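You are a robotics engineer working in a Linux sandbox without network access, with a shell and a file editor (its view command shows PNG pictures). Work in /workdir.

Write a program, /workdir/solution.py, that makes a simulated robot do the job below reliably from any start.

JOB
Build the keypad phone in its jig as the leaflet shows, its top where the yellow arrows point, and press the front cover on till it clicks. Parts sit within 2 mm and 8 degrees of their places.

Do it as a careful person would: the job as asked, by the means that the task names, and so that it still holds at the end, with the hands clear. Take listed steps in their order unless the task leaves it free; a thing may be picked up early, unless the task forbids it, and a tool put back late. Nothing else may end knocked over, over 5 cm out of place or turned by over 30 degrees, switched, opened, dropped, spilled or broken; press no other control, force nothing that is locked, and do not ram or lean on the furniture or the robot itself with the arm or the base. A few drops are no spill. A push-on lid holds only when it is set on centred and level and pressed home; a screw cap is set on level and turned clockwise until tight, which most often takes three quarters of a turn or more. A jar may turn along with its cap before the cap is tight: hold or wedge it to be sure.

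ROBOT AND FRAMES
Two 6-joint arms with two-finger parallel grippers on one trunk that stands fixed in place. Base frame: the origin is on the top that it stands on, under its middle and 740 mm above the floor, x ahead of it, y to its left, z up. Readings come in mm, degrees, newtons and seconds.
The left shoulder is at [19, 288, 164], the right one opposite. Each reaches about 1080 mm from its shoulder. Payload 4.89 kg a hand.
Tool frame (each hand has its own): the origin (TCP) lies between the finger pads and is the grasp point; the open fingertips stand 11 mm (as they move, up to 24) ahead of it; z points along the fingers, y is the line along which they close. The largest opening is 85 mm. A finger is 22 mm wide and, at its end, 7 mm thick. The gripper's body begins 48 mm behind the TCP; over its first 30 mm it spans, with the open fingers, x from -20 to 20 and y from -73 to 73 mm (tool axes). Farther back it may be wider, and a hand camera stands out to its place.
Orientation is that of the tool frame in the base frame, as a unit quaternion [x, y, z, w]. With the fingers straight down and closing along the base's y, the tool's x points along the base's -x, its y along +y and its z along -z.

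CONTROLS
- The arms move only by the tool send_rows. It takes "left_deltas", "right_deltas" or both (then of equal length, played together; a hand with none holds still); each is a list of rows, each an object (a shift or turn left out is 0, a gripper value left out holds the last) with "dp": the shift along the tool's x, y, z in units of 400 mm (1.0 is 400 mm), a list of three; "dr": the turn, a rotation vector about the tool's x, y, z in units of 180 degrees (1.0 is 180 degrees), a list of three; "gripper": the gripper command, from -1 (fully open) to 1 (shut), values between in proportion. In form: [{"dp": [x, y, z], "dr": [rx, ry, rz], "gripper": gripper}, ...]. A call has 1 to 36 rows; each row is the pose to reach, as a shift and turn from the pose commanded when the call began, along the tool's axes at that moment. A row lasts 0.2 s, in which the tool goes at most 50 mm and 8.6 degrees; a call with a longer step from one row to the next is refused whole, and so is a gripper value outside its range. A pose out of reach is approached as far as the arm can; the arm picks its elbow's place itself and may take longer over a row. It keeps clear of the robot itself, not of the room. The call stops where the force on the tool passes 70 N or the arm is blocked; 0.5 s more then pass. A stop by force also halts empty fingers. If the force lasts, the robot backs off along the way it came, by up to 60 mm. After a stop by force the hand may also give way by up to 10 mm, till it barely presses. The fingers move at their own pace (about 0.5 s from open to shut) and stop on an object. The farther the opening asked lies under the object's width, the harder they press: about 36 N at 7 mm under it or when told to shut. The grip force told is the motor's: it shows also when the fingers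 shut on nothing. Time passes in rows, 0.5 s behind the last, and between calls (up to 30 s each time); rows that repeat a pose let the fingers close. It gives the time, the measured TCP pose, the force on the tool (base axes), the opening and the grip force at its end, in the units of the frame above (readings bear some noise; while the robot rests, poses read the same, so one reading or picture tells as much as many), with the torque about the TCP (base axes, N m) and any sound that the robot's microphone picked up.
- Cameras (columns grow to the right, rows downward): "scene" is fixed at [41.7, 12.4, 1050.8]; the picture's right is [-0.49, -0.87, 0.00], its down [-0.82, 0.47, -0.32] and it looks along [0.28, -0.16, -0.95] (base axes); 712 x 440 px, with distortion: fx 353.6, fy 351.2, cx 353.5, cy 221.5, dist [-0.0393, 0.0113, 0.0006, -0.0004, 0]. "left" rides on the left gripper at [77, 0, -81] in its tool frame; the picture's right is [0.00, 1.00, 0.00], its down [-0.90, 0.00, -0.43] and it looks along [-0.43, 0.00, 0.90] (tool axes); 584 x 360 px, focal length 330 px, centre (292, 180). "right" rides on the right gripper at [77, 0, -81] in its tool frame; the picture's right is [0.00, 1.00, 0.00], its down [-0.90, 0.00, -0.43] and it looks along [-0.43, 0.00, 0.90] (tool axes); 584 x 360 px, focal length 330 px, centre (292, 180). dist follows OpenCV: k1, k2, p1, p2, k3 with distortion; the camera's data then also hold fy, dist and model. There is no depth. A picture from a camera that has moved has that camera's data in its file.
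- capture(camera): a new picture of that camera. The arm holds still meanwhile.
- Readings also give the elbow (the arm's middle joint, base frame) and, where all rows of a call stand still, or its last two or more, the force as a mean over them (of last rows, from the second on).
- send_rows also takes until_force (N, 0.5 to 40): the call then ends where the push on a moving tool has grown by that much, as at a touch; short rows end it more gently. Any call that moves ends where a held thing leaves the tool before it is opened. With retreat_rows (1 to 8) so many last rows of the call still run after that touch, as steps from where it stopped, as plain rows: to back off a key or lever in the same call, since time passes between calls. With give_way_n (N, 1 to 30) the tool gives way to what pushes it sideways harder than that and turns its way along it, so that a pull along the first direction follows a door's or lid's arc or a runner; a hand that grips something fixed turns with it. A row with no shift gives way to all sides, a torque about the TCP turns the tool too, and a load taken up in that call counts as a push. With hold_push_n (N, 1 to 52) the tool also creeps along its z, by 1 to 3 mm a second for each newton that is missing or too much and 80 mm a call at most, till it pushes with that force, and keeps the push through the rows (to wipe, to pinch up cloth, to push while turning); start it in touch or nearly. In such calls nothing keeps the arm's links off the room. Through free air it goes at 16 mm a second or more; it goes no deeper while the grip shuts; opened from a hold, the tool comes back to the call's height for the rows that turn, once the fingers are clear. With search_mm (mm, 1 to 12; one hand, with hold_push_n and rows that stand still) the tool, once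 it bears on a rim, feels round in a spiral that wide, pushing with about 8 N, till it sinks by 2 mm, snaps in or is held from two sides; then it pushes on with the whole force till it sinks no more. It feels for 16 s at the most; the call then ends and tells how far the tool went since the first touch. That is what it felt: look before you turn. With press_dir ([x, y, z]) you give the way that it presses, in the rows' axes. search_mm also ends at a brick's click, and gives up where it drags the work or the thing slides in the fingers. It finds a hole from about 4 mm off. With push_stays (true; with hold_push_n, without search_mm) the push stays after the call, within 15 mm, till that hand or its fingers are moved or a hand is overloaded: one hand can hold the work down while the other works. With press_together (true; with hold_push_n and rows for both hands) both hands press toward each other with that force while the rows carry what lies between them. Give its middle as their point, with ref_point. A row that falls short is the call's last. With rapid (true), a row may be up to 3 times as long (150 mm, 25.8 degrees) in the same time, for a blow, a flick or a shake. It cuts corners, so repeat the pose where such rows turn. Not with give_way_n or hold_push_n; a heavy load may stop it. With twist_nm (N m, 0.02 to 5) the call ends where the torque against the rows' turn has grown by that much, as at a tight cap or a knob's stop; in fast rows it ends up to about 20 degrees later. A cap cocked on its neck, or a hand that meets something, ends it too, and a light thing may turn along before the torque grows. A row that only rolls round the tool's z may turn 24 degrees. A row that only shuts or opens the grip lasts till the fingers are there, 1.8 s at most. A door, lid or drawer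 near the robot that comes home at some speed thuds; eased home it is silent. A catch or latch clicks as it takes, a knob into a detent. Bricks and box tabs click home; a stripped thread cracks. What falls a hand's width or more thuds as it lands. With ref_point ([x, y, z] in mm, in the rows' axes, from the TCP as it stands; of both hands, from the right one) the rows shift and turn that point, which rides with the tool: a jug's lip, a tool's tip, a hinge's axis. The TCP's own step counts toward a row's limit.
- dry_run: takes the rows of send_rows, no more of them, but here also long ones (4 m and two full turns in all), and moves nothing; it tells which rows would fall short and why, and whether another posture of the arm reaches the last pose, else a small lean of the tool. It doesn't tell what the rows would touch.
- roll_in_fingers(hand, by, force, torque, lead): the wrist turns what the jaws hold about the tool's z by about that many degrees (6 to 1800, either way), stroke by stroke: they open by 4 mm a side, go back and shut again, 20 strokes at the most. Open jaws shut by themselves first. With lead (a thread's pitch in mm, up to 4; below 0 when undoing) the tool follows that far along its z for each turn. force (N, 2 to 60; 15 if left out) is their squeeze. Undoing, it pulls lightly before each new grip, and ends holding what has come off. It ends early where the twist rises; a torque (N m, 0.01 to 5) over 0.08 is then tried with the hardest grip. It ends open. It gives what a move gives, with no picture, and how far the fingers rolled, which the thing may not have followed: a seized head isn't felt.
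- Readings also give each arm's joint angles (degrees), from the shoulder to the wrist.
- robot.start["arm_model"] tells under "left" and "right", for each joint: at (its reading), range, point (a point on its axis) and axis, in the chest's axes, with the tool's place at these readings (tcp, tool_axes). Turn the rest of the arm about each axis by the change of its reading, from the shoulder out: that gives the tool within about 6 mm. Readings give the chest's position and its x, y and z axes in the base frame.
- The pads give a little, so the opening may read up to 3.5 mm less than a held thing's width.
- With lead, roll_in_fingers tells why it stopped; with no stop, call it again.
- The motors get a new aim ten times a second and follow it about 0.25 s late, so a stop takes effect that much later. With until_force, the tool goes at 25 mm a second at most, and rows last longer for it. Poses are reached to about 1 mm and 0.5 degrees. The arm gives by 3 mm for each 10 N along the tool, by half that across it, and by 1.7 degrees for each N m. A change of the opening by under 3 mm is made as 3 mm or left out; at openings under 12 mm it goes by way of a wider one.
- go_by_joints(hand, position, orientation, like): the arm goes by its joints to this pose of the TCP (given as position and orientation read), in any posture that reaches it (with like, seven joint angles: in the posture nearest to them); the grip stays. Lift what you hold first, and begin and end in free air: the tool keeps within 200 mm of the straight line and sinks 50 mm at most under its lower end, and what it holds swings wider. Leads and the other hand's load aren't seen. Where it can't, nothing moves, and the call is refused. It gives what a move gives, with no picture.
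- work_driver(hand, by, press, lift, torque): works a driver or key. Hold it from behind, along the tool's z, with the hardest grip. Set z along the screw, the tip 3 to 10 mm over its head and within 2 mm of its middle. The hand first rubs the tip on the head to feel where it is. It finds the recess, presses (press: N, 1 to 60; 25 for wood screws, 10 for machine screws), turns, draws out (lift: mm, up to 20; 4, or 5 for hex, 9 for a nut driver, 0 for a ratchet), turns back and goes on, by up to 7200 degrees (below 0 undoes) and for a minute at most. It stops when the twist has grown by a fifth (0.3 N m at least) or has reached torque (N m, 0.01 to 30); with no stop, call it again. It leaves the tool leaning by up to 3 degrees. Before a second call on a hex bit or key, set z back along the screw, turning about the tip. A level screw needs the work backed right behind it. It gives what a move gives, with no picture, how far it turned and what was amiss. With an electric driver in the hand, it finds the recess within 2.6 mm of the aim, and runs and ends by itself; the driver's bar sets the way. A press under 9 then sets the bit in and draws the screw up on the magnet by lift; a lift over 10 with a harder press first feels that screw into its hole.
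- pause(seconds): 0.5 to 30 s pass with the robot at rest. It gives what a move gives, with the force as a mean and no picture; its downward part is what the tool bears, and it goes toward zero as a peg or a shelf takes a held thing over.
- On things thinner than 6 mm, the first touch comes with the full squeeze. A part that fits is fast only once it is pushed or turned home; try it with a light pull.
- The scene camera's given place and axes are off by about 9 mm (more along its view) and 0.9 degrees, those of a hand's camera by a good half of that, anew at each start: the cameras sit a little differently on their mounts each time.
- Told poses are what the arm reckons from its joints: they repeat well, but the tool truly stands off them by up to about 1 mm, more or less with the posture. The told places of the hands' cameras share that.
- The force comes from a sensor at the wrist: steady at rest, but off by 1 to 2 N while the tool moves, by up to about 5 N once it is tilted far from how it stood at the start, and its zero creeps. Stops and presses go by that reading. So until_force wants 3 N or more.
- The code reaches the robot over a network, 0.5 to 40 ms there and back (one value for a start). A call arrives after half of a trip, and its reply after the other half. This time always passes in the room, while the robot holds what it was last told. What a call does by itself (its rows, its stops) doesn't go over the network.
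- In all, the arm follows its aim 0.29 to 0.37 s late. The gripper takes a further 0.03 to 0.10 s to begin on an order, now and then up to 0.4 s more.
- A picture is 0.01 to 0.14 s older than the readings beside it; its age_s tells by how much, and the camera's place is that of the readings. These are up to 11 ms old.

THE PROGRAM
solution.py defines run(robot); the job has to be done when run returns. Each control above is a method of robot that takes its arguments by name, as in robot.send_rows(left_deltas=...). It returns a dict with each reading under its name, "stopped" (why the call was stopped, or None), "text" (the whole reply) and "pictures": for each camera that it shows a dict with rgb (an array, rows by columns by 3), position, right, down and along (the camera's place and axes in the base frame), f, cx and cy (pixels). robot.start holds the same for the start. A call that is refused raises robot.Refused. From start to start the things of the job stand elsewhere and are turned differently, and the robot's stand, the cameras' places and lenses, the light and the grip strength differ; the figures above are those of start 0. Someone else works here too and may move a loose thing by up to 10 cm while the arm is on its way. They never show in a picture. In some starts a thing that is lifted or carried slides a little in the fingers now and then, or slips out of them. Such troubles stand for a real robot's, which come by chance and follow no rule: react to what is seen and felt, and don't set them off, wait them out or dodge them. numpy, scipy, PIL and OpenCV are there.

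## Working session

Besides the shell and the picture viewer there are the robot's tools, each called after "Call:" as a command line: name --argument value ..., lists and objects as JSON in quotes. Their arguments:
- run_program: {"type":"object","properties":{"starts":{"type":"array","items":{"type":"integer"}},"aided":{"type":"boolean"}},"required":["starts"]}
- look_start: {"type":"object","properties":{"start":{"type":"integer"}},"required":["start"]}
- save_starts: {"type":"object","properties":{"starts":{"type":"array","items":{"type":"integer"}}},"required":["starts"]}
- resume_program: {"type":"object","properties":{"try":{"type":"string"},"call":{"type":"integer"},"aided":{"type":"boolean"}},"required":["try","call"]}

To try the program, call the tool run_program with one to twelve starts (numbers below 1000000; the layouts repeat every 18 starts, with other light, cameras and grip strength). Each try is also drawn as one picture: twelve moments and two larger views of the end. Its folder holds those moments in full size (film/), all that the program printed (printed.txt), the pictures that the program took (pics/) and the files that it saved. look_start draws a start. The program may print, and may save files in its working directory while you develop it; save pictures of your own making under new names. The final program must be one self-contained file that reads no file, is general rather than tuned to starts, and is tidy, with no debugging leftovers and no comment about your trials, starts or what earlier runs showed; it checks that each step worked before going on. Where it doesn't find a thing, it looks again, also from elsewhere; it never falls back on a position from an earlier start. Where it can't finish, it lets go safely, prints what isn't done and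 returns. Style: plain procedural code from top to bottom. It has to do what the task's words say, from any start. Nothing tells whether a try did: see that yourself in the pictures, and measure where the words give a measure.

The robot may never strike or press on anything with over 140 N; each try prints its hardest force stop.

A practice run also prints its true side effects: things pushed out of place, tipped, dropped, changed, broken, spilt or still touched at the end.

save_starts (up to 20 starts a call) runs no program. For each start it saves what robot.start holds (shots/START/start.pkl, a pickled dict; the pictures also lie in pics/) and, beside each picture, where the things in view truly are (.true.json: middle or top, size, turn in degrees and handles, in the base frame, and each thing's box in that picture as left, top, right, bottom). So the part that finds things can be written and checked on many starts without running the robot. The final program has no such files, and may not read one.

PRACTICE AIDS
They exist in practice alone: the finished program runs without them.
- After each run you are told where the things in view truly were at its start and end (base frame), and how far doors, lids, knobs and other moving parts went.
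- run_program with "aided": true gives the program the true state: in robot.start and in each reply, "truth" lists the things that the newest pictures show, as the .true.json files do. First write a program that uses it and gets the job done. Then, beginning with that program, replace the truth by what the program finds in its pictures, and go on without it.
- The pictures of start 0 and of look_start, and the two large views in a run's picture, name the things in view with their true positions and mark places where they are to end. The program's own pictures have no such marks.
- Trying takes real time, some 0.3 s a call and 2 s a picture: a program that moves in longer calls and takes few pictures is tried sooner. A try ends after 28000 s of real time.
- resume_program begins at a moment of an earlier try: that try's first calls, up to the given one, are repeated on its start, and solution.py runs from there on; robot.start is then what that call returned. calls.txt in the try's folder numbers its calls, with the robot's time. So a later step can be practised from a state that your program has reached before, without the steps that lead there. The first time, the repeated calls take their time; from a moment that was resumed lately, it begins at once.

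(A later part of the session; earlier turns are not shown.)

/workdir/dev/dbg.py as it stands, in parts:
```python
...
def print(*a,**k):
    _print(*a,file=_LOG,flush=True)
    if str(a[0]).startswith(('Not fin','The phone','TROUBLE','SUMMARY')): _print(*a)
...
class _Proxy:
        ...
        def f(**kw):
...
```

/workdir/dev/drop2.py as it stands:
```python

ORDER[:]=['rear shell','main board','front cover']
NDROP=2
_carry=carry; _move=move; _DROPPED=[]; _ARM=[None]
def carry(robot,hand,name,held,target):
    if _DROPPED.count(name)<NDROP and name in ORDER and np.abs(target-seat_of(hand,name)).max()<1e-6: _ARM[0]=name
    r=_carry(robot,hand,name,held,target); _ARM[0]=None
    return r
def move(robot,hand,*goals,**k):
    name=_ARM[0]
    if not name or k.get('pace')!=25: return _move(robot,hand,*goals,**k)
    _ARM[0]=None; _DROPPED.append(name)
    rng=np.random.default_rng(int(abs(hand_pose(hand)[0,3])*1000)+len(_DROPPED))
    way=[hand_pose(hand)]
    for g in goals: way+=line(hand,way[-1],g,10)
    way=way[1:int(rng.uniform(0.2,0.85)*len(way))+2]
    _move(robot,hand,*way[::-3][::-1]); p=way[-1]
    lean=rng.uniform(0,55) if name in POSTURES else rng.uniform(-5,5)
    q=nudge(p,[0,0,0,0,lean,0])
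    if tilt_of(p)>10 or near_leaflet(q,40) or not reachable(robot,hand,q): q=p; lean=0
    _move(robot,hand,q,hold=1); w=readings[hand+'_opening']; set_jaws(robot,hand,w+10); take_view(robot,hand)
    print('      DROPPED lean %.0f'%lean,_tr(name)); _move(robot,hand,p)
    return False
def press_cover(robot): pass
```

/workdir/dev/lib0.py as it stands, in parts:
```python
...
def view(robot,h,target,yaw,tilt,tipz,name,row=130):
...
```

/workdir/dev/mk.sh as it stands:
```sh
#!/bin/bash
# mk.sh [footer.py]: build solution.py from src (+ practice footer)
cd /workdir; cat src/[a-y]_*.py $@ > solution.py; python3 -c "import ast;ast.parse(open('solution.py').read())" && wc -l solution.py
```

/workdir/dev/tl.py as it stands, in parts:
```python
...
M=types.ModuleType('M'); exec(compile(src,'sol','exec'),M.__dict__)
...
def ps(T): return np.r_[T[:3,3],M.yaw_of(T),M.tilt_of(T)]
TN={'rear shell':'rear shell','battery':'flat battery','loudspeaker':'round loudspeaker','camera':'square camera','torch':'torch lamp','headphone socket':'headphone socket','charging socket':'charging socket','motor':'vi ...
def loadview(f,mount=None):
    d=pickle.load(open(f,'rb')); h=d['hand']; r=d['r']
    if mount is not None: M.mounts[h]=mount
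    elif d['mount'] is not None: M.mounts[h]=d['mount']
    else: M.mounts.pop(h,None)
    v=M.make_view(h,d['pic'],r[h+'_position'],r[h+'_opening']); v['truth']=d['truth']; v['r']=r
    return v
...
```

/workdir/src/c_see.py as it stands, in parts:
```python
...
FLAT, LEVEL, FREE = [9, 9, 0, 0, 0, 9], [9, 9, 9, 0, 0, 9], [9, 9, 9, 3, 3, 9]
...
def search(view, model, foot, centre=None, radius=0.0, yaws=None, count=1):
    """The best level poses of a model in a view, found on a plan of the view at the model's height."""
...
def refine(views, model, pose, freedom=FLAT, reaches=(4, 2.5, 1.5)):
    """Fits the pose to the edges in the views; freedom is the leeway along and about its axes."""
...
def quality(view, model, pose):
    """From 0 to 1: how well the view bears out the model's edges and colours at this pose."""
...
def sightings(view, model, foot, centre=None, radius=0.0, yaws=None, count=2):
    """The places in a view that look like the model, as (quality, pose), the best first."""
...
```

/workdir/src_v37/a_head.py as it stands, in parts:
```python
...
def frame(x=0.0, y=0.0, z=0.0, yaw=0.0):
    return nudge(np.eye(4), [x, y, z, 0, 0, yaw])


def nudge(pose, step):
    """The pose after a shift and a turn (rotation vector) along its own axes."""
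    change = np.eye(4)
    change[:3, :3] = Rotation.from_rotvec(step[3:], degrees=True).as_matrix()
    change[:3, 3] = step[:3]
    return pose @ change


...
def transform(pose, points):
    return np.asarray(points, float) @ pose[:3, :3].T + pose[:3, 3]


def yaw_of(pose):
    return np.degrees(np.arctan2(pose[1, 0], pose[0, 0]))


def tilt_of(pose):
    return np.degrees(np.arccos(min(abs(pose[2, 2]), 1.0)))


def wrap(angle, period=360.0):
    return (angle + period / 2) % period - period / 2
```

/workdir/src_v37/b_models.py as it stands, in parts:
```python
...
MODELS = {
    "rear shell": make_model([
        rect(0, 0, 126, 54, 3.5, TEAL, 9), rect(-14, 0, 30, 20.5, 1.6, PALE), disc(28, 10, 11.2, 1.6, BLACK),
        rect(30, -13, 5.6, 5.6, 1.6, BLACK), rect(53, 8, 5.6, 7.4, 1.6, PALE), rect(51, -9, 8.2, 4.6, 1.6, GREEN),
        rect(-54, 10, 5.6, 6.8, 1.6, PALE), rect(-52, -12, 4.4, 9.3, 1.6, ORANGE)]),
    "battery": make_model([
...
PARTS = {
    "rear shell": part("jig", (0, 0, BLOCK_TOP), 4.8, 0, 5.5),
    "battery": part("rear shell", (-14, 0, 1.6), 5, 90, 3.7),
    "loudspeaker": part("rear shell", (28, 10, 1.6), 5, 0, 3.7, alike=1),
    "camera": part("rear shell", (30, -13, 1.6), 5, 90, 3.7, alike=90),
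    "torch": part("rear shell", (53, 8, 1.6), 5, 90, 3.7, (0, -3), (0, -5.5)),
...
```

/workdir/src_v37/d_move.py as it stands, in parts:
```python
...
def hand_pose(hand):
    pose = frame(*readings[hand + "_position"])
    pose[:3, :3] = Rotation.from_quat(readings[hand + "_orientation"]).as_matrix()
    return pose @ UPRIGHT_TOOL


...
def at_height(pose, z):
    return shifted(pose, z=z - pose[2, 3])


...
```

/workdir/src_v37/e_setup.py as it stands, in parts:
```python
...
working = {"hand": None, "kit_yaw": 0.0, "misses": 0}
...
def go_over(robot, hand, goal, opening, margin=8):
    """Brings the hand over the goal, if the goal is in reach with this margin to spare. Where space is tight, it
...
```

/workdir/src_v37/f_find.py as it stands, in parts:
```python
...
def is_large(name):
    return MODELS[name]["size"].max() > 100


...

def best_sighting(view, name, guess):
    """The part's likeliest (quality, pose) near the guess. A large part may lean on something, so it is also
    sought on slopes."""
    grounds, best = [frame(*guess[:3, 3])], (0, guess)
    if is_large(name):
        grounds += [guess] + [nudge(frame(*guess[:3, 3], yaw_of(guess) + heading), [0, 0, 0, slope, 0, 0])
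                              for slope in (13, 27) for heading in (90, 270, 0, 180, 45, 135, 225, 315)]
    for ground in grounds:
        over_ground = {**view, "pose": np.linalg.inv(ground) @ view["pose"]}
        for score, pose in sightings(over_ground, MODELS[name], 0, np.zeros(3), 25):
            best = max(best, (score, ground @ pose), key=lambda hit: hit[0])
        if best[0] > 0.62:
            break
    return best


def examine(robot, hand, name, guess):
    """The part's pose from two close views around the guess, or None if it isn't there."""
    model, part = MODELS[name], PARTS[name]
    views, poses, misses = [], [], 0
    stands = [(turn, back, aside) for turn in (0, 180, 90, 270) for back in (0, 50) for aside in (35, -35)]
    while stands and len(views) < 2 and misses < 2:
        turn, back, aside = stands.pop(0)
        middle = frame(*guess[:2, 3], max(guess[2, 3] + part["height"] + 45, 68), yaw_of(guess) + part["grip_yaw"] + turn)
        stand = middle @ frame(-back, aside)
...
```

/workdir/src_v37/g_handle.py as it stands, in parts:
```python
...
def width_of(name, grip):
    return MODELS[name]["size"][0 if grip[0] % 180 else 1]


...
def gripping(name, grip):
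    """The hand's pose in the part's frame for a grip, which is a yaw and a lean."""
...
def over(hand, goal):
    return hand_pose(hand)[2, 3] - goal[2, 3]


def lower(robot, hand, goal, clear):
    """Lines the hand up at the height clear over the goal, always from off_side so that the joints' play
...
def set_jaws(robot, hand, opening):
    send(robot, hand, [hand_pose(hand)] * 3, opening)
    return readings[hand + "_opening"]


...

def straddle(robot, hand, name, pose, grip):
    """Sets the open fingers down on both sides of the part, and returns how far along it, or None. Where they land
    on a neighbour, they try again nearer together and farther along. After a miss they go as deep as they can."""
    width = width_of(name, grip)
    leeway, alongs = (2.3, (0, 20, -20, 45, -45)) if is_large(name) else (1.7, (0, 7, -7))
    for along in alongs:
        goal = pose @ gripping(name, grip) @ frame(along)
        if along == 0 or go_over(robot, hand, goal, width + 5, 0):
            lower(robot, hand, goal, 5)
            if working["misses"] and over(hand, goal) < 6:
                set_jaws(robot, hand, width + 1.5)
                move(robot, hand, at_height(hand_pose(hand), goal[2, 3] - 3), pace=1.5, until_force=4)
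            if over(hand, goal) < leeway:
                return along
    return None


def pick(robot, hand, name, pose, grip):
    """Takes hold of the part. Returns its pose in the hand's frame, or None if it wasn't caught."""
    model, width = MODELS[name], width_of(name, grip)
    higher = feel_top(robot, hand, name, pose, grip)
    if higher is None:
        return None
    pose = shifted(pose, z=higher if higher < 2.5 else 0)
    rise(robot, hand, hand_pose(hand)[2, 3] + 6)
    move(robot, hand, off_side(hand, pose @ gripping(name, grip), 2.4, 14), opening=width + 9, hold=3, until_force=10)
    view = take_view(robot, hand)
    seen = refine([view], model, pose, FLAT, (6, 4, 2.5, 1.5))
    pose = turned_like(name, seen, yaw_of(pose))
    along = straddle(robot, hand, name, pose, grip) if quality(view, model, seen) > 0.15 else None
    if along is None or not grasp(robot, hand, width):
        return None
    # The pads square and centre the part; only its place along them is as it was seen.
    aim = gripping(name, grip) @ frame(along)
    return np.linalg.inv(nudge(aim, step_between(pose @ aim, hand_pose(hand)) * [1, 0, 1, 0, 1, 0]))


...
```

View /tmp/a.png

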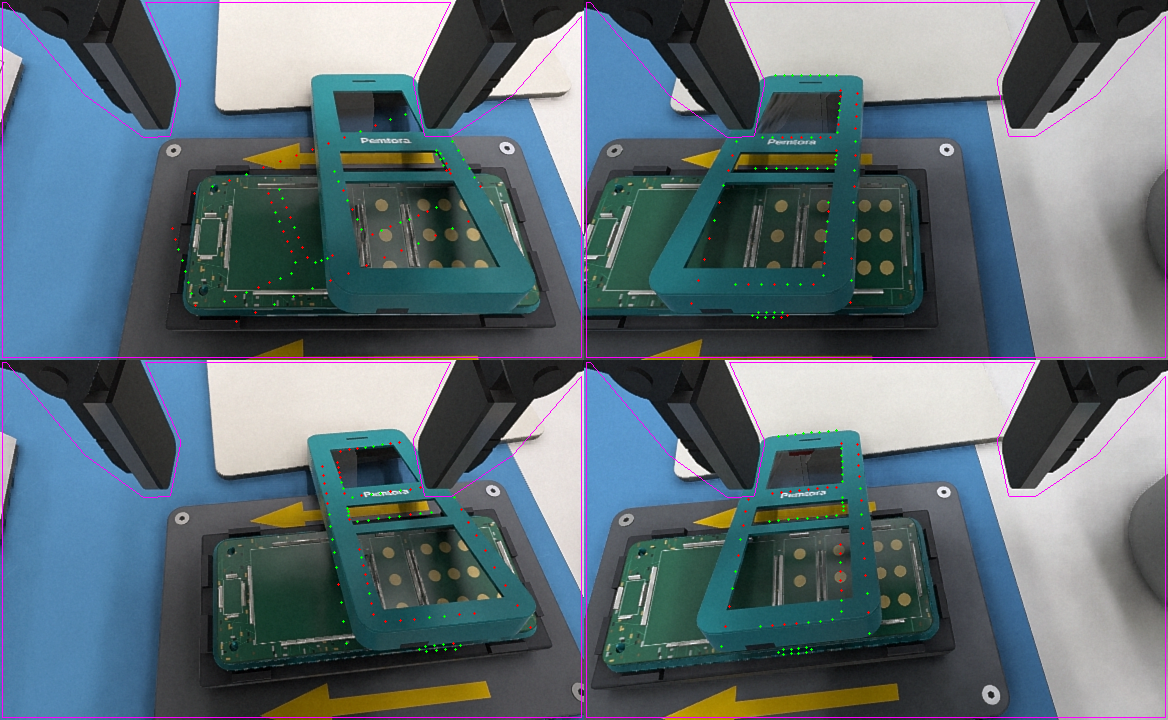

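```bash
cd /workdir; python3 - <<'E'
p='src/f_find.py'; s=open(p).read()
old=s[s.index('def best_sighting'):s.index('def examine')]
new='''def best_sighting(view, name, guess):
    """The part's likeliest (quality, pose) near the guess. A large part may lean on something, so it is also
    sought on slopes that rise from the table."""
    model, grounds, best = MODELS[name], [frame(*guess[:3, 3])], (0, guess)
    if is_large(name):
        pose = refine([view], model, guess, FREE, (7, 5, 3, 1.5))
        best = quality(view, model, pose), pose
        grounds += [nudge(frame(*guess[:2, 3], 4 + slope, yaw_of(guess) + heading), [0, 0, 0, slope, 0, 0])
                    for slope in (12, 24) for heading in (90, 270, 0, 180, 45, 135, 225, 315)]
    for ground in grounds:
        if best[0] < 0.68:
            over_ground = {**view, "pose": np.linalg.inv(ground) @ view["pose"]}
            for score, pose in sightings(over_ground, model, 0, np.zeros(3), 25):
                best = max(best, (score, ground @ pose), key=lambda hit: hit[0])
    return best


'''
s=s.replace(old,new); open(p,'w').write(s)
E
cd dev; cat t32.py; cat > t34.py <<'E'
from tl import *
import re
from multiprocessing import Pool
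def one(a):
    run,n,name,g=a; f=glob.glob(f'{run}/v{n:03d}_examine*')
    if not f: return None
    v=loadview(f[0]); t=[t for t in v['truth'] if t['name']==TN[name]]
    if not t: return None
    t=t[0]; guess=M.frame(*g)
    if np.hypot(*(np.array(t['centre'][:2])-g[:2]))>25: return None
    t0=time.time(); s,p=M.best_sighting(v,name,guess); dt=time.time()-t0
    c=M.transform(p,[0,0,M.PARTS[name]['height']/2+(1.5 if name=='rear shell' else 0)])
    e=np.linalg.norm(c-t['centre']); ey=abs(M.wrap(M.yaw_of(p)-t['yaw']-90))
    return run[-11:],n,name,t['tilt'],round(s,2),round(e,1),round(ey),round(M.tilt_of(p)),round(dt,1)
J=[]
for run in sorted(glob.glob('../runs/03[67]*')):
    for m in re.finditer(r'v(\d+)\] examine (rear shell|main board|front cover) guess <(.*?) \| (\S+) t.*? TRUE.* t(\d+) z',open(run+'/log.txt').read()):
        if int(m[5])>=4:
            for k in (0,1): J.append((run,int(m[1])+k,m[2],np.array([*map(float,m[3].split()),float(m[4])])))
with Pool(8) as P: R=[r for r in P.map(one,J) if r]
bad=[r for r in R if r[5]>5 or r[6]>6]
print(len(R),'bad',len(bad),'time',np.mean([r[-1] for r in R]))
for r in bad: print(*r)
E
nproc; python3 t34.py
```

```text
from tl import *
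import re
M.is_taken=lambda *a:False
bf=M.best_fit; last=[0]
def best_fit(*a):
    r=bf(*a); last[0]=r; return r
M.best_fit=best_fit
for pat in sys.argv[1:]:
    fs=sorted(glob.glob(pat))[2:14]
    for a,b in zip(fs[::2],fs[1::2]):
        vs=[loadview(a),loadview(b)]; name=re.search(r'-(.*)\.pkl',a)[1].replace('_',' ')
        t=[t for t in vs[0]['truth'] if t['name']==TN[name]]
        if not t: continue
        t=t[0]; c=np.array(t['centre']); t0=time.time()
        g=M.frame(c[0]+5,c[1]-5,13,t['yaw']+90)
        s=['%.2f t%.0f'%(x[0],M.tilt_of(x[1])) for x in (M.best_sighting(v,name,g) for v in vs)]; t1=time.time()
        it=iter(vs+[None]*20); M.look_from=lambda *a:next(it); last[0]=None; cam=M.camera_of
        M.mounts_=1
        r=M.examine(None,vs[0]['hand'],name,g)
        print(a.split('runs/')[1][4:24],c,t['tilt'],s,last[0] and '%.2f %s'%(last[0][0],ps(last[0][1])),'%.1fs'%(t1-t0),flush=True)
2
396 bad 40 time 1.031060606060606
036_start35 71 front cover 23 0.35 18.5 167 12 6.8
036_start35 72 front cover 23 0.52 9.8 1 17 6.9
036_start35 76 front cover 23 0.42 11.3 10 18 6.4
036_start35 77 front cover 23 0.38 24.3 176 27 6.4
036_start35 96 front cover 23 0.47 11.9 9 15 6.7
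036_start35 97 front cover 23 0.7 17.1 4 10 0.8
036_start35 118 front cover 23 0.42 15.0 178 11 6.3
036_start35 131 front cover 23 0.74 6.6 8 20 2.8
036_start35 139 front cover 23 0.63 13.5 6 14 6.4
036_start36 152 front cover 34 0.36 10.1 4 25 7.6
036_start36 157 front cover 34 0.43 29.1 101 23 7.7
036_start36 158 front cover 34 0.68 10.1 5 28 7.2
036_start36 176 front cover 34 0.4 27.0 100 25 6.3
036_start36 190 front cover 34 0.45 19.1 1 28 7.1
036_start36 209 front cover 34 0.44 24.2 162 18 6.9
036_start36 210 front cover 34 0.66 16.6 11 17 6.7
037_start35 78 front cover 25 0.48 17.1 1 23 6.6
037_start35 79 front cover 25 0.4 26.8 91 13 6.3
037_start35 83 front cover 25 0.41 13.9 178 13 6.3
037_start35 84 front cover 25 0.45 36.8 171 19 6.8
037_start35 102 front cover 22 0.59 10.8 2 10 6.1
037_start35 117 front cover 22 0.66 9.0 5 12 6.7
037_start35 118 front cover 22 0.5 5.2 4 14 5.6
037_start35 122 front cover 6 0.7 8.8 1 5 0.4
037_start38 71 front cover 25 0.49 33.6 89 5 6.5
037_start38 72 front cover 25 0.43 11.2 174 17 6.4
037_start38 76 front cover 25 0.54 17.3 179 23 5.6
037_start38 77 front cover 25 0.41 8.6 8 17 3.1
037_start45 71 front cover 22 0.51 11.1 179 10 6.1
037_start45 72 front cover 22 0.55 14.1 1 18 3.7
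037_start45 76 front cover 22 0.4 11.9 178 10 2.4
037_start45 77 front cover 22 0.51 17.4 179 7 1.4
037_start45 108 front cover 20 0.62 15.8 9 4 6.4
037_start45 109 front cover 20 0.66 9.6 3 10 6.2
037_start45 110 front cover 20 0.51 30.5 4 8 4.3
037_start45 111 front cover 20 0.45 20.1 172 12 2.9
037_start45 129 front cover 19 0.45 17.0 7 8 1.4
037_start45 130 front cover 19 0.73 7.8 2 15 0.2
037_start45 134 front cover 19 0.55 15.1 6 6 1.4
037_start45 135 front cover 19 0.46 17.0 178 26 1.4
```

```bash
cd /workdir/dev; cat > t35.py <<'E'
from tl import *
name='front cover'; model=M.MODELS[name]
for run,ns,g in (('037_start45',(71,72,76,77,108,109),(209,-36,-90)),('037_start35',(78,79,83,84),None),('037_start38',(71,72,76,77),None)):
  for n in ns:
    v=loadview(glob.glob(f'../runs/{run}/v{n:03d}*')[0]); t=[t for t in v['truth'] if t['name']==name][0]
    c=np.array(t['centre']); out=[]
    for sg in (-1,1):
        p=M.nudge(M.frame(*c,t['yaw']+90),[0,0,0,0,sg*t['tilt'],0])@M.frame(0,0,-5.2)
        r=M.refine([v],model,p,M.FREE,(7,5,3,1.5)); out.append((round(M.quality(v,model,r),2),ps(r).round(0),p))
    q,pp,p=max(out,key=lambda o:o[0])
    ground=p.copy(); ov={**v,'pose':np.linalg.inv(ground)@v['pose']}
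    hs=M.search(ov,model,0,np.zeros(3),25,None,2)
    print(run,n,c,t['tilt'],q,pp,'search on true ground:',[ps(h)[[0,1,3]].round(0) for h in hs])
E
python3 t35.py
```

```text
037_start45 71 [209. -32.  33.] 22 0.85 [209. -29.  28. -90.  22.] search on true ground: [array([-14.,   2., 178.])]
037_start45 72 [209. -32.  33.] 22 0.81 [209. -29.  28. -90.  22.] search on true ground: [array([-16.,   0., 178.])]
037_start45 76 [209. -32.  33.] 22 0.81 [210. -29.  29. -90.  22.] search on true ground: [array([-16.,   0., 178.])]
037_start45 77 [209. -32.  33.] 22 0.81 [209. -29.  28. -90.  22.] search on true ground: [array([-19.,   0., 178.])]
037_start45 108 [207. -38.  31.] 20 0.87 [208. -36.  27. -91.  20.] search on true ground: [array([-16.,   2., 178.])]
037_start45 109 [207. -38.  31.] 20 0.88 [207. -36.  27. -90.  20.] search on true ground: [array([ -18.,   -2., -171.])]
037_start35 78 [313. -36.  31.] 25 0.79 [313. -34.  26. -90.  25.] search on true ground: [array([-16.,   0., 178.])]
037_start35 79 [313. -36.  31.] 25 0.81 [313. -34.  27. -90.  25.] search on true ground: [array([ -16.,   -2., -178.])]
037_start35 83 [313. -36.  31.] 25 0.79 [313. -34.  26. -90.  25.] search on true ground: [array([-22.,   0., 178.])]
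037_start35 84 [313. -36.  31.] 25 0.77 [313. -34.  26. -90.  25.] search on true ground: [array([-16.,   0., 178.])]
037_start38 71 [ 310. -136.   31.] 25 0.83 [ 310. -133.   27.  -89.   25.] search on true ground: [array([-22.,   0., 178.])]
037_start38 72 [ 310. -136.   31.] 25 0.82 [ 309. -133.   27.  -89.   25.] search on true ground: [array([-18.,  -1., 178.])]
037_start38 76 [ 310. -136.   31.] 25 0.82 [ 309. -133.   26.  -89.   25.] search on true ground: [array([ -20.,   -1., -178.])]
037_start38 77 [ 310. -136.   31.] 25 0.85 [ 309. -133.   27.  -89.   25.] search on true ground: [array([-18.,   0., 175.])]
```

```bash
cd /workdir; python3 - <<'E'
p='src/f_find.py'; s=open(p).read()
old=s[s.index('def best_sighting'):s.index('def examine')]
new='''def best_sighting(view, name, guess):
    """The part's likeliest (quality, pose) near the guess. A large part may lean on something, so it is also
    sought on slopes that rise from the table, either way round."""
    model, searches, best = MODELS[name], [(frame(*guess[:3, 3]), None)], (0, guess)
    if is_large(name):
        pose = refine([view], model, guess, FREE, (7, 5, 3, 1.5))
        best = quality(view, model, pose), pose
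        for heading, slope, turn in product((90, 270, 0, 180, 45, 135, 225, 315), (12, 24), (0, 180)):
            ground = nudge(frame(*guess[:2, 3], 4 + slope, yaw_of(guess) + heading), [0, 0, 0, slope, 0, 0])
            searches.append((ground, turn - heading + np.arange(-30, 31, 3)))
    for ground, yaws in searches:
        if best[0] < 0.7:
            over_ground = {**view, "pose": np.linalg.inv(ground) @ view["pose"]}
            for score, pose in sightings(over_ground, model, 0, np.zeros(3), 25, yaws):
                best = max(best, (score, ground @ pose), key=lambda hit: hit[0])
    return best


'''
s=s.replace(old,new); open(p,'w').write(s)
E
cd dev; sed -i 's/Pool(8)/Pool(2)/' t34.py; OMP_NUM_THREADS=1 python3 t34.py
```

```text
396 bad 27 time 0.1537878787878788
036_start35 97 front cover 23 0.7 17.4 4 10 0.1
036_start35 131 front cover 23 0.73 6.6 8 20 0.6
036_start36 157 front cover 34 0.41 38.1 39 2 1.1
036_start36 158 front cover 34 0.68 10.1 5 28 1.1
036_start36 176 front cover 34 0.39 28.1 0 27 1.0
036_start36 190 front cover 34 0.45 25.1 2 27 1.0
036_start36 200 front cover 34 0.45 6.3 6 6 0.9
036_start36 209 front cover 34 0.53 27.2 4 29 1.0
036_start36 210 front cover 34 0.64 16.6 11 17 0.9
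036_start37 82 rear shell 27 0.2 7.6 1 18 0.9
037_start35 78 front cover 25 0.59 8.8 0 24 1.1
037_start35 84 front cover 25 0.49 3.6 177 27 1.1
037_start35 102 front cover 22 0.44 14.4 177 28 1.0
037_start35 103 front cover 22 0.44 5.6 1 16 1.0
037_start35 117 front cover 22 0.41 12.4 177 25 1.0
037_start35 118 front cover 22 0.51 15.1 3 12 0.9
037_start35 122 front cover 6 0.7 8.8 1 5 0.1
037_start38 86 front cover 16 0.57 8.7 3 17 1.0
037_start45 71 front cover 22 0.57 9.9 2 10 1.1
037_start45 76 front cover 22 0.56 7.9 3 16 1.1
037_start45 77 front cover 22 0.63 9.2 1 14 0.9
037_start45 108 front cover 20 0.62 15.8 9 4 1.0
037_start45 109 front cover 20 0.68 8.7 2 12 0.9
037_start45 111 front cover 20 0.57 50.3 3 2 1.0
037_start45 129 front cover 19 0.53 10.1 6 13 1.0
037_start45 134 front cover 19 0.61 8.1 1 17 1.0
037_start45 135 front cover 19 0.73 7.5 1 17 0.6
```

```bash
cd /workdir; python3 - <<'E'
p='src/g_handle.py'; s=open(p).read()
old=s[s.index('def straddle'):s.index('def pick')]
new='''def straddle(robot, hand, name, pose, grip):
    """Sets the open fingers down on both sides of the part, and returns how far along it, or None. Where they land
    on a neighbour, they try again nearer together and farther along. After a miss they go as deep as they can,
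    and on a large part they begin elsewhere."""
    width, leeway, alongs = width_of(name, grip), 1.7, (0, 7, -7)
    if is_large(name):
        leeway, alongs = 2.3, np.roll((0, 35, -35, 20, -20, 45, -45), -working["misses"]).tolist()
    for along in alongs:
        goal = pose @ gripping(name, grip) @ frame(along)
        if along == alongs[0] == 0 or go_over(robot, hand, goal, width + 5, 0):
            lower(robot, hand, goal, 5)
            if working["misses"] and over(hand, goal) < 6:
                set_jaws(robot, hand, width + 1.5)
                move(robot, hand, at_height(hand_pose(hand), goal[2, 3] - 3), pace=1.5, until_force=4)
            if over(hand, goal) < leeway:
                return along
    return None


'''
s=s.replace(old,new); open(p,'w').write(s)
E
dev/mk.sh dev/dbg.py dev/drop2.py
```

```text
1374 solution.py
```

Call:
run_program --starts '[37,39,35,45,31,33]' --aided true

```text
start 37: the program ran to its end; ended at 422 s after 388 calls; force stops 0; side effects: none; picture: runs/038_start37/film.png
truly, at the start (base frame, mm): rear shell middle [261.0, 66.0, 19.0], turned -60.0 degrees; flat battery middle [151.0, 199.0, 16.0], turned -60.0 degrees; round loudspeaker middle [195.0, 253.0, 16.0], turned -60.0 degrees; main board middle [222.0, 136.0, 14.0], turned -60.0 degrees; display middle [238.0, -260.0, 15.0], turned -99.0 degrees; call key strip middle [228.0, -321.0, 16.0], turned -99.0 degrees; number keypad middle [312.0, -272.0, 16.0], turned -99.0 degrees; front cover middle [286.0, -187.0, 10.0], turned -99.0 degrees; leaflet middle [548.0, 18.0, 133.0], turned -91.0 degrees; parts board middle [295.0, -251.0, 7.0], turned -99.0 degrees
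truly, at the end (base frame, mm): rear shell middle [322.0, -50.0, 28.0], turned -90.0 degrees; flat battery middle [151.0, 199.0, 16.0], turned -60.0 degrees; round loudspeaker middle [195.0, 253.0, 16.0], turned -60.0 degrees; vibration motor middle [247.0, 283.0, 16.0], turned -61.0 degrees; main board middle [321.0, -50.0, 31.0], turned -90.0 degrees; display middle [238.0, -260.0, 15.0], turned -99.0 degrees; number keypad middle [312.0, -272.0, 16.0], turned -99.0 degrees; front cover middle [322.0, -50.0, 32.0], turned -89.0 degrees; parts board middle [295.0, -251.0, 7.0], turned -99.0 degrees; leaflet middle [548.0, 18.0, 133.0], turned -91.0 degrees; parts board middle [238.0, 158.0, 7.0], turned -61.0 degrees
The phone is built and its cover has clicked home.

start 39: the program ran to its end; ended at 568 s after 511 calls; force stops 0; side effects: none; picture: runs/038_start39/film.png
truly, at the start (base frame, mm): rear shell middle [210.0, 144.0, 19.0], turned -98.0 degrees; flat battery middle [203.0, 317.0, 16.0], turned -98.0 degrees; round loudspeaker middle [270.0, 333.0, 16.0], turned -98.0 degrees; main board middle [221.0, 224.0, 14.0], turned -98.0 degrees; display middle [185.0, -203.0, 15.0], turned -97.0 degrees; call key strip middle [177.0, -265.0, 16.0], turned -97.0 degrees; number keypad middle [259.0, -212.0, 16.0], turned -97.0 degrees; front cover middle [295.0, -112.0, 10.0], turned 79.0 degrees; leaflet middle [585.0, -29.0, 133.0], turned -99.0 degrees
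truly, at the end (base frame, mm): rear shell middle [322.0, 0.0, 28.0], turned -90.0 degrees; flat battery middle [203.0, 317.0, 16.0], turned -98.0 degrees; round loudspeaker middle [270.0, 333.0, 16.0], turned -98.0 degrees; main board middle [322.0, -1.0, 31.0], turned -90.0 degrees; display middle [185.0, -203.0, 15.0], turned -97.0 degrees; call key strip middle [177.0, -265.0, 16.0], turned -97.0 degrees; number keypad middle [259.0, -212.0, 16.0], turned -97.0 degrees; front cover middle [322.0, -1.0, 32.0], turned -90.0 degrees; parts board middle [241.0, -192.0, 7.0], turned -97.0 degrees; leaflet middle [585.0, -29.0, 133.0], turned -99.0 degrees; parts board middle [247.0, 230.0, 7.0], turned -98.0 degrees
The phone is built and its cover has clicked home.

start 35: the program ran to its end; ended at 870 s after 722 calls; force stops 0; side effects: none; picture: runs/038_start35/film.png
truly, at the start (base frame, mm): rear shell middle [238.0, 150.0, 19.0], turned -115.0 degrees; flat battery middle [282.0, 317.0, 16.0], turned -115.0 degrees; round loudspeaker middle [352.0, 312.0, 16.0], turned -115.0 degrees; torch lamp middle [343.0, 151.0, 16.0], turned -115.0 degrees; headphone socket middle [364.0, 196.0, 16.0], turned -115.0 degrees; main board middle [272.0, 223.0, 14.0], turned -115.0 degrees; earpiece middle [215.0, -293.0, 15.0], turned -103.0 degrees; number keypad middle [229.0, -233.0, 16.0], turned -103.0 degrees; front cover middle [293.0, -117.0, 10.0], turned 91.0 degrees; leaflet middle [579.0, 28.0, 133.0], turned -90.0 degrees
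truly, at the end (base frame, mm): rear shell middle [322.0, 0.0, 28.0], turned -90.0 degrees; flat battery middle [282.0, 317.0, 16.0], turned -115.0 degrees; round loudspeaker middle [352.0, 312.0, 16.0], turned -115.0 degrees; torch lamp middle [343.0, 151.0, 16.0], turned -115.0 degrees; headphone socket middle [364.0, 196.0, 16.0], turned -115.0 degrees; main board middle [322.0, 0.0, 31.0], turned -90.0 degrees; display middle [156.0, -216.0, 15.0], turned -103.0 degrees; earpiece middle [215.0, -293.0, 15.0], turned -103.0 degrees; number keypad middle [229.0, -233.0, 16.0], turned -103.0 degrees; front cover middle [322.0, 0.0, 32.0], turned -90.0 degrees; parts board middle [213.0, -211.0, 7.0], turned -103.0 degrees; leaflet middle [579.0, 28.0, 133.0], turned -90.0 degrees; parts board middle [299.0, 221.0, 7.0], turned -115.0 degrees
The phone is built and its cover has clicked home.

start 45: the program ran to its end; ended at 597 s after 517 calls; force stops 0; side effects: none; picture: runs/038_start45/film.png
truly, at the start (base frame, mm): rear shell middle [95.0, 121.0, 19.0], turned -87.0 degrees; flat battery middle [56.0, 290.0, 16.0], turned -87.0 degrees; torch lamp middle [187.0, 171.0, 16.0], turned -87.0 degrees; headphone socket middle [185.0, 221.0, 16.0], turned -87.0 degrees; charging socket middle [182.0, 271.0, 16.0], turned -87.0 degrees; main board middle [91.0, 201.0, 14.0], turned -87.0 degrees; display middle [141.0, -218.0, 15.0], turned -87.0 degrees; earpiece middle [219.0, -275.0, 15.0], turned -87.0 degrees; call key strip middle [145.0, -279.0, 16.0], turned -87.0 degrees; number keypad middle [216.0, -213.0, 16.0], turned -87.0 degrees; front cover middle [171.0, -136.0, 10.0], turned -87.0 degrees; leaflet middle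 [479.0, 104.0, 133.0], turned -84.0 degrees
truly, at the end (base frame, mm): rear shell middle [222.0, -1.0, 28.0], turned -90.0 degrees; flat battery middle [56.0, 290.0, 16.0], turned -87.0 degrees; round loudspeaker middle [120.0, 318.0, 16.0], turned -87.0 degrees; square camera middle [122.0, 273.0, 16.0], turned -87.0 degrees; torch lamp middle [187.0, 171.0, 16.0], turned -87.0 degrees; headphone socket middle [185.0, 221.0, 16.0], turned -87.0 degrees; charging socket middle [182.0, 271.0, 16.0], turned -87.0 degrees; vibration motor middle [180.0, 321.0, 16.0], turned -87.0 degrees; main board middle [223.0, -1.0, 31.0], turned -90.0 degrees; display middle [141.0, -218.0, 15.0], turned -87.0 degrees; earpiece middle [219.0, -275.0, 15.0], turned -87.0 degrees; call key strip middle [145.0, -280.0, 16.0], turned -87.0 degrees; number keypad middle [216.0, -213.0, 16.0], turned -87.0 degrees; front cover middle [223.0, -1.0, 32.0], turned -90.0 degrees; parts board middle [195.0, -196.0, 7.0], turned -87.0 degrees; leaflet middle [479.0, 104.0, 133.0], turned -84.0 degrees
The phone is built and its cover has clicked home.

start 31: the program ran to its end; ended at 510 s after 465 calls; force stops 0; side effects: none; picture: runs/038_start31/film.png
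truly, at the start (base frame, mm): rear shell middle [245.0, 34.0, 19.0], turned -64.0 degrees; flat battery middle [144.0, 174.0, 16.0], turned -64.0 degrees; round loudspeaker middle [192.0, 225.0, 16.0], turned -64.0 degrees; square camera middle [211.0, 184.0, 16.0], turned -64.0 degrees; torch lamp middle [311.0, 116.0, 16.0], turned -64.0 degrees; headphone socket middle [289.0, 161.0, 16.0], turned -64.0 degrees; charging socket middle [268.0, 206.0, 16.0], turned -64.0 degrees; vibration motor middle [246.0, 251.0, 16.0], turned -64.0 degrees; main board middle [210.0, 106.0, 14.0], turned -64.0 degrees; display middle [215.0, -354.0, 15.0], turned -80.0 degrees; earpiece middle [300.0, -401.0, 15.0], turned -80.0 degrees; call key strip middle [226.0, -415.0, 16.0], turned -80.0 degrees; number keypad middle [289.0, -340.0, 16.0], turned -80.0 degrees; front cover middle [302.0, -249.0, 10.0], turned 86.0 degrees; leaflet middle [576.0, -104.0, 133.0], turned -105.0 degrees; parts board middle [266.0, -326.0, 7.0], turned -80.0 degrees
truly, at the end (base frame, mm): rear shell middle [322.0, -100.0, 28.0], turned -90.0 degrees; flat battery middle [144.0, 174.0, 16.0], turned -64.0 degrees; round loudspeaker middle [192.0, 225.0, 16.0], turned -64.0 degrees; main board middle [322.0, -100.0, 31.0], turned -91.0 degrees; earpiece middle [300.0, -401.0, 15.0], turned -80.0 degrees; number keypad middle [289.0, -340.0, 16.0], turned -80.0 degrees; front cover middle [322.0, -100.0, 32.0], turned -90.0 degrees; parts board middle [266.0, -326.0, 7.0], turned -80.0 degrees; leaflet middle [576.0, -104.0, 133.0], turned -105.0 degrees; parts board middle [229.0, 126.0, 7.0], turned -64.0 degrees
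The phone is built and its cover has clicked home.

start 33: the program ran to its end; ended at 563 s after 501 calls; force stops 0; side effects: none; picture: runs/038_start33/film.png
truly, at the start (base frame, mm): rear shell middle [258.0, 105.0, 19.0], turned -83.0 degrees; flat battery middle [207.0, 270.0, 16.0], turned -83.0 degrees; round loudspeaker middle [269.0, 302.0, 16.0], turned -83.0 degrees; square camera middle [274.0, 258.0, 16.0], turned -83.0 degrees; torch lamp middle [347.0, 161.0, 16.0], turned -83.0 degrees; headphone socket middle [341.0, 211.0, 16.0], turned -83.0 degrees; vibration motor middle [328.0, 310.0, 16.0], turned -83.0 degrees; main board middle [248.0, 184.0, 14.0], turned -83.0 degrees; display middle [231.0, -304.0, 15.0], turned -66.0 degrees; call key strip middle [256.0, -361.0, 16.0], turned -66.0 degrees; number keypad middle [299.0, -273.0, 16.0], turned -66.0 degrees; front cover middle [229.0, -217.0, 10.0], turned -66.0 degrees; leaflet middle [539.0, 68.0, 133.0], turned -88.0 degrees; parts board middle [272.0, 197.0, 7.0], turned -83.0 degrees; parts board middle [273.0, -265.0, 7.0], turned -66.0 degrees
truly, at the end (base frame, mm): rear shell middle [322.0, -50.0, 28.0], turned -90.0 degrees; flat battery middle [207.0, 270.0, 16.0], turned -83.0 degrees; round loudspeaker middle [269.0, 302.0, 16.0], turned -83.0 degrees; square camera middle [274.0, 258.0, 16.0], turned -83.0 degrees; torch lamp middle [347.0, 161.0, 16.0], turned -83.0 degrees; headphone socket middle [341.0, 211.0, 16.0], turned -83.0 degrees; main board middle [322.0, -50.0, 31.0], turned -90.0 degrees; display middle [230.0, -308.0, 15.0], turned -76.0 degrees; call key strip middle [256.0, -361.0, 16.0], turned -66.0 degrees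; number keypad middle [299.0, -273.0, 16.0], turned -66.0 degrees; front cover middle [323.0, -50.0, 32.0], turned -91.0 degrees; parts board middle [273.0, -265.0, 7.0], turned -66.0 degrees; leaflet middle [539.0, 68.0, 133.0], turned -88.0 degrees; parts board middle [272.0, 197.0, 7.0], turned -83.0 degrees
The phone is built and its cover has clicked home.
```

```bash
cd /workdir; python3 dev/st.py 'runs/038*'
```

```text
038_start31 OK | rear shell: G dropt3 G dropt0 G | main board: G dropt2 G dropt6 h3.81 h3.71 h3.91 h3.91 G h0.31 | front cover: G dropt0 G dropt20 G c1.45
038_start33 OK | rear shell: G dropt3 G dropt0 G | main board: G dropt3 G dropt11 G DROP NOPICK G aside G aside G | front cover: G dropt0 G dropt0 G c1.35
038_start35 OK | rear shell: G dropt6 G dropt14 G | main board: G dropt8 G DROP NOPICK G NOPICK DRAG G aside G dropt0 G NOPICK G aside G | front cover: G dropt23 unseen unseen unseen unseen around unseen unseen unseen survey G NOPICK G aside G dropt14 G c1.65
038_start37 OK | rear shell: G dropt0 G dropt0 G | main board: G dropt11 G dropt0 G | front cover: G dropt0 G dropt0 c1.35
038_start39 OK | rear shell: G dropt3 G dropt12 G DROP h2.15 h0.05 | main board: G DROP G dropt19 G dropt8 G aside G DROP G | front cover: G dropt9 G dropt2 G c1.15
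038_start45 OK | rear shell: G dropt0 G dropt1 G | main board: G dropt19 G dropt8 G NOPICK G aside G | front cover: G dropt3 G dropt2 c5.85 c5.95 c6.15 c6.15 G c1.35
```

```bash
cd /workdir; cp -r src src_v38; dev/mk.sh dev/dbg.py; grep -c NDROP solution.py; df -h /workdir | tail -1; du -sh runs
```

```text
1350 solution.py
0
/dev/vda        252G   12G   70G  15% /
11G	runs
```

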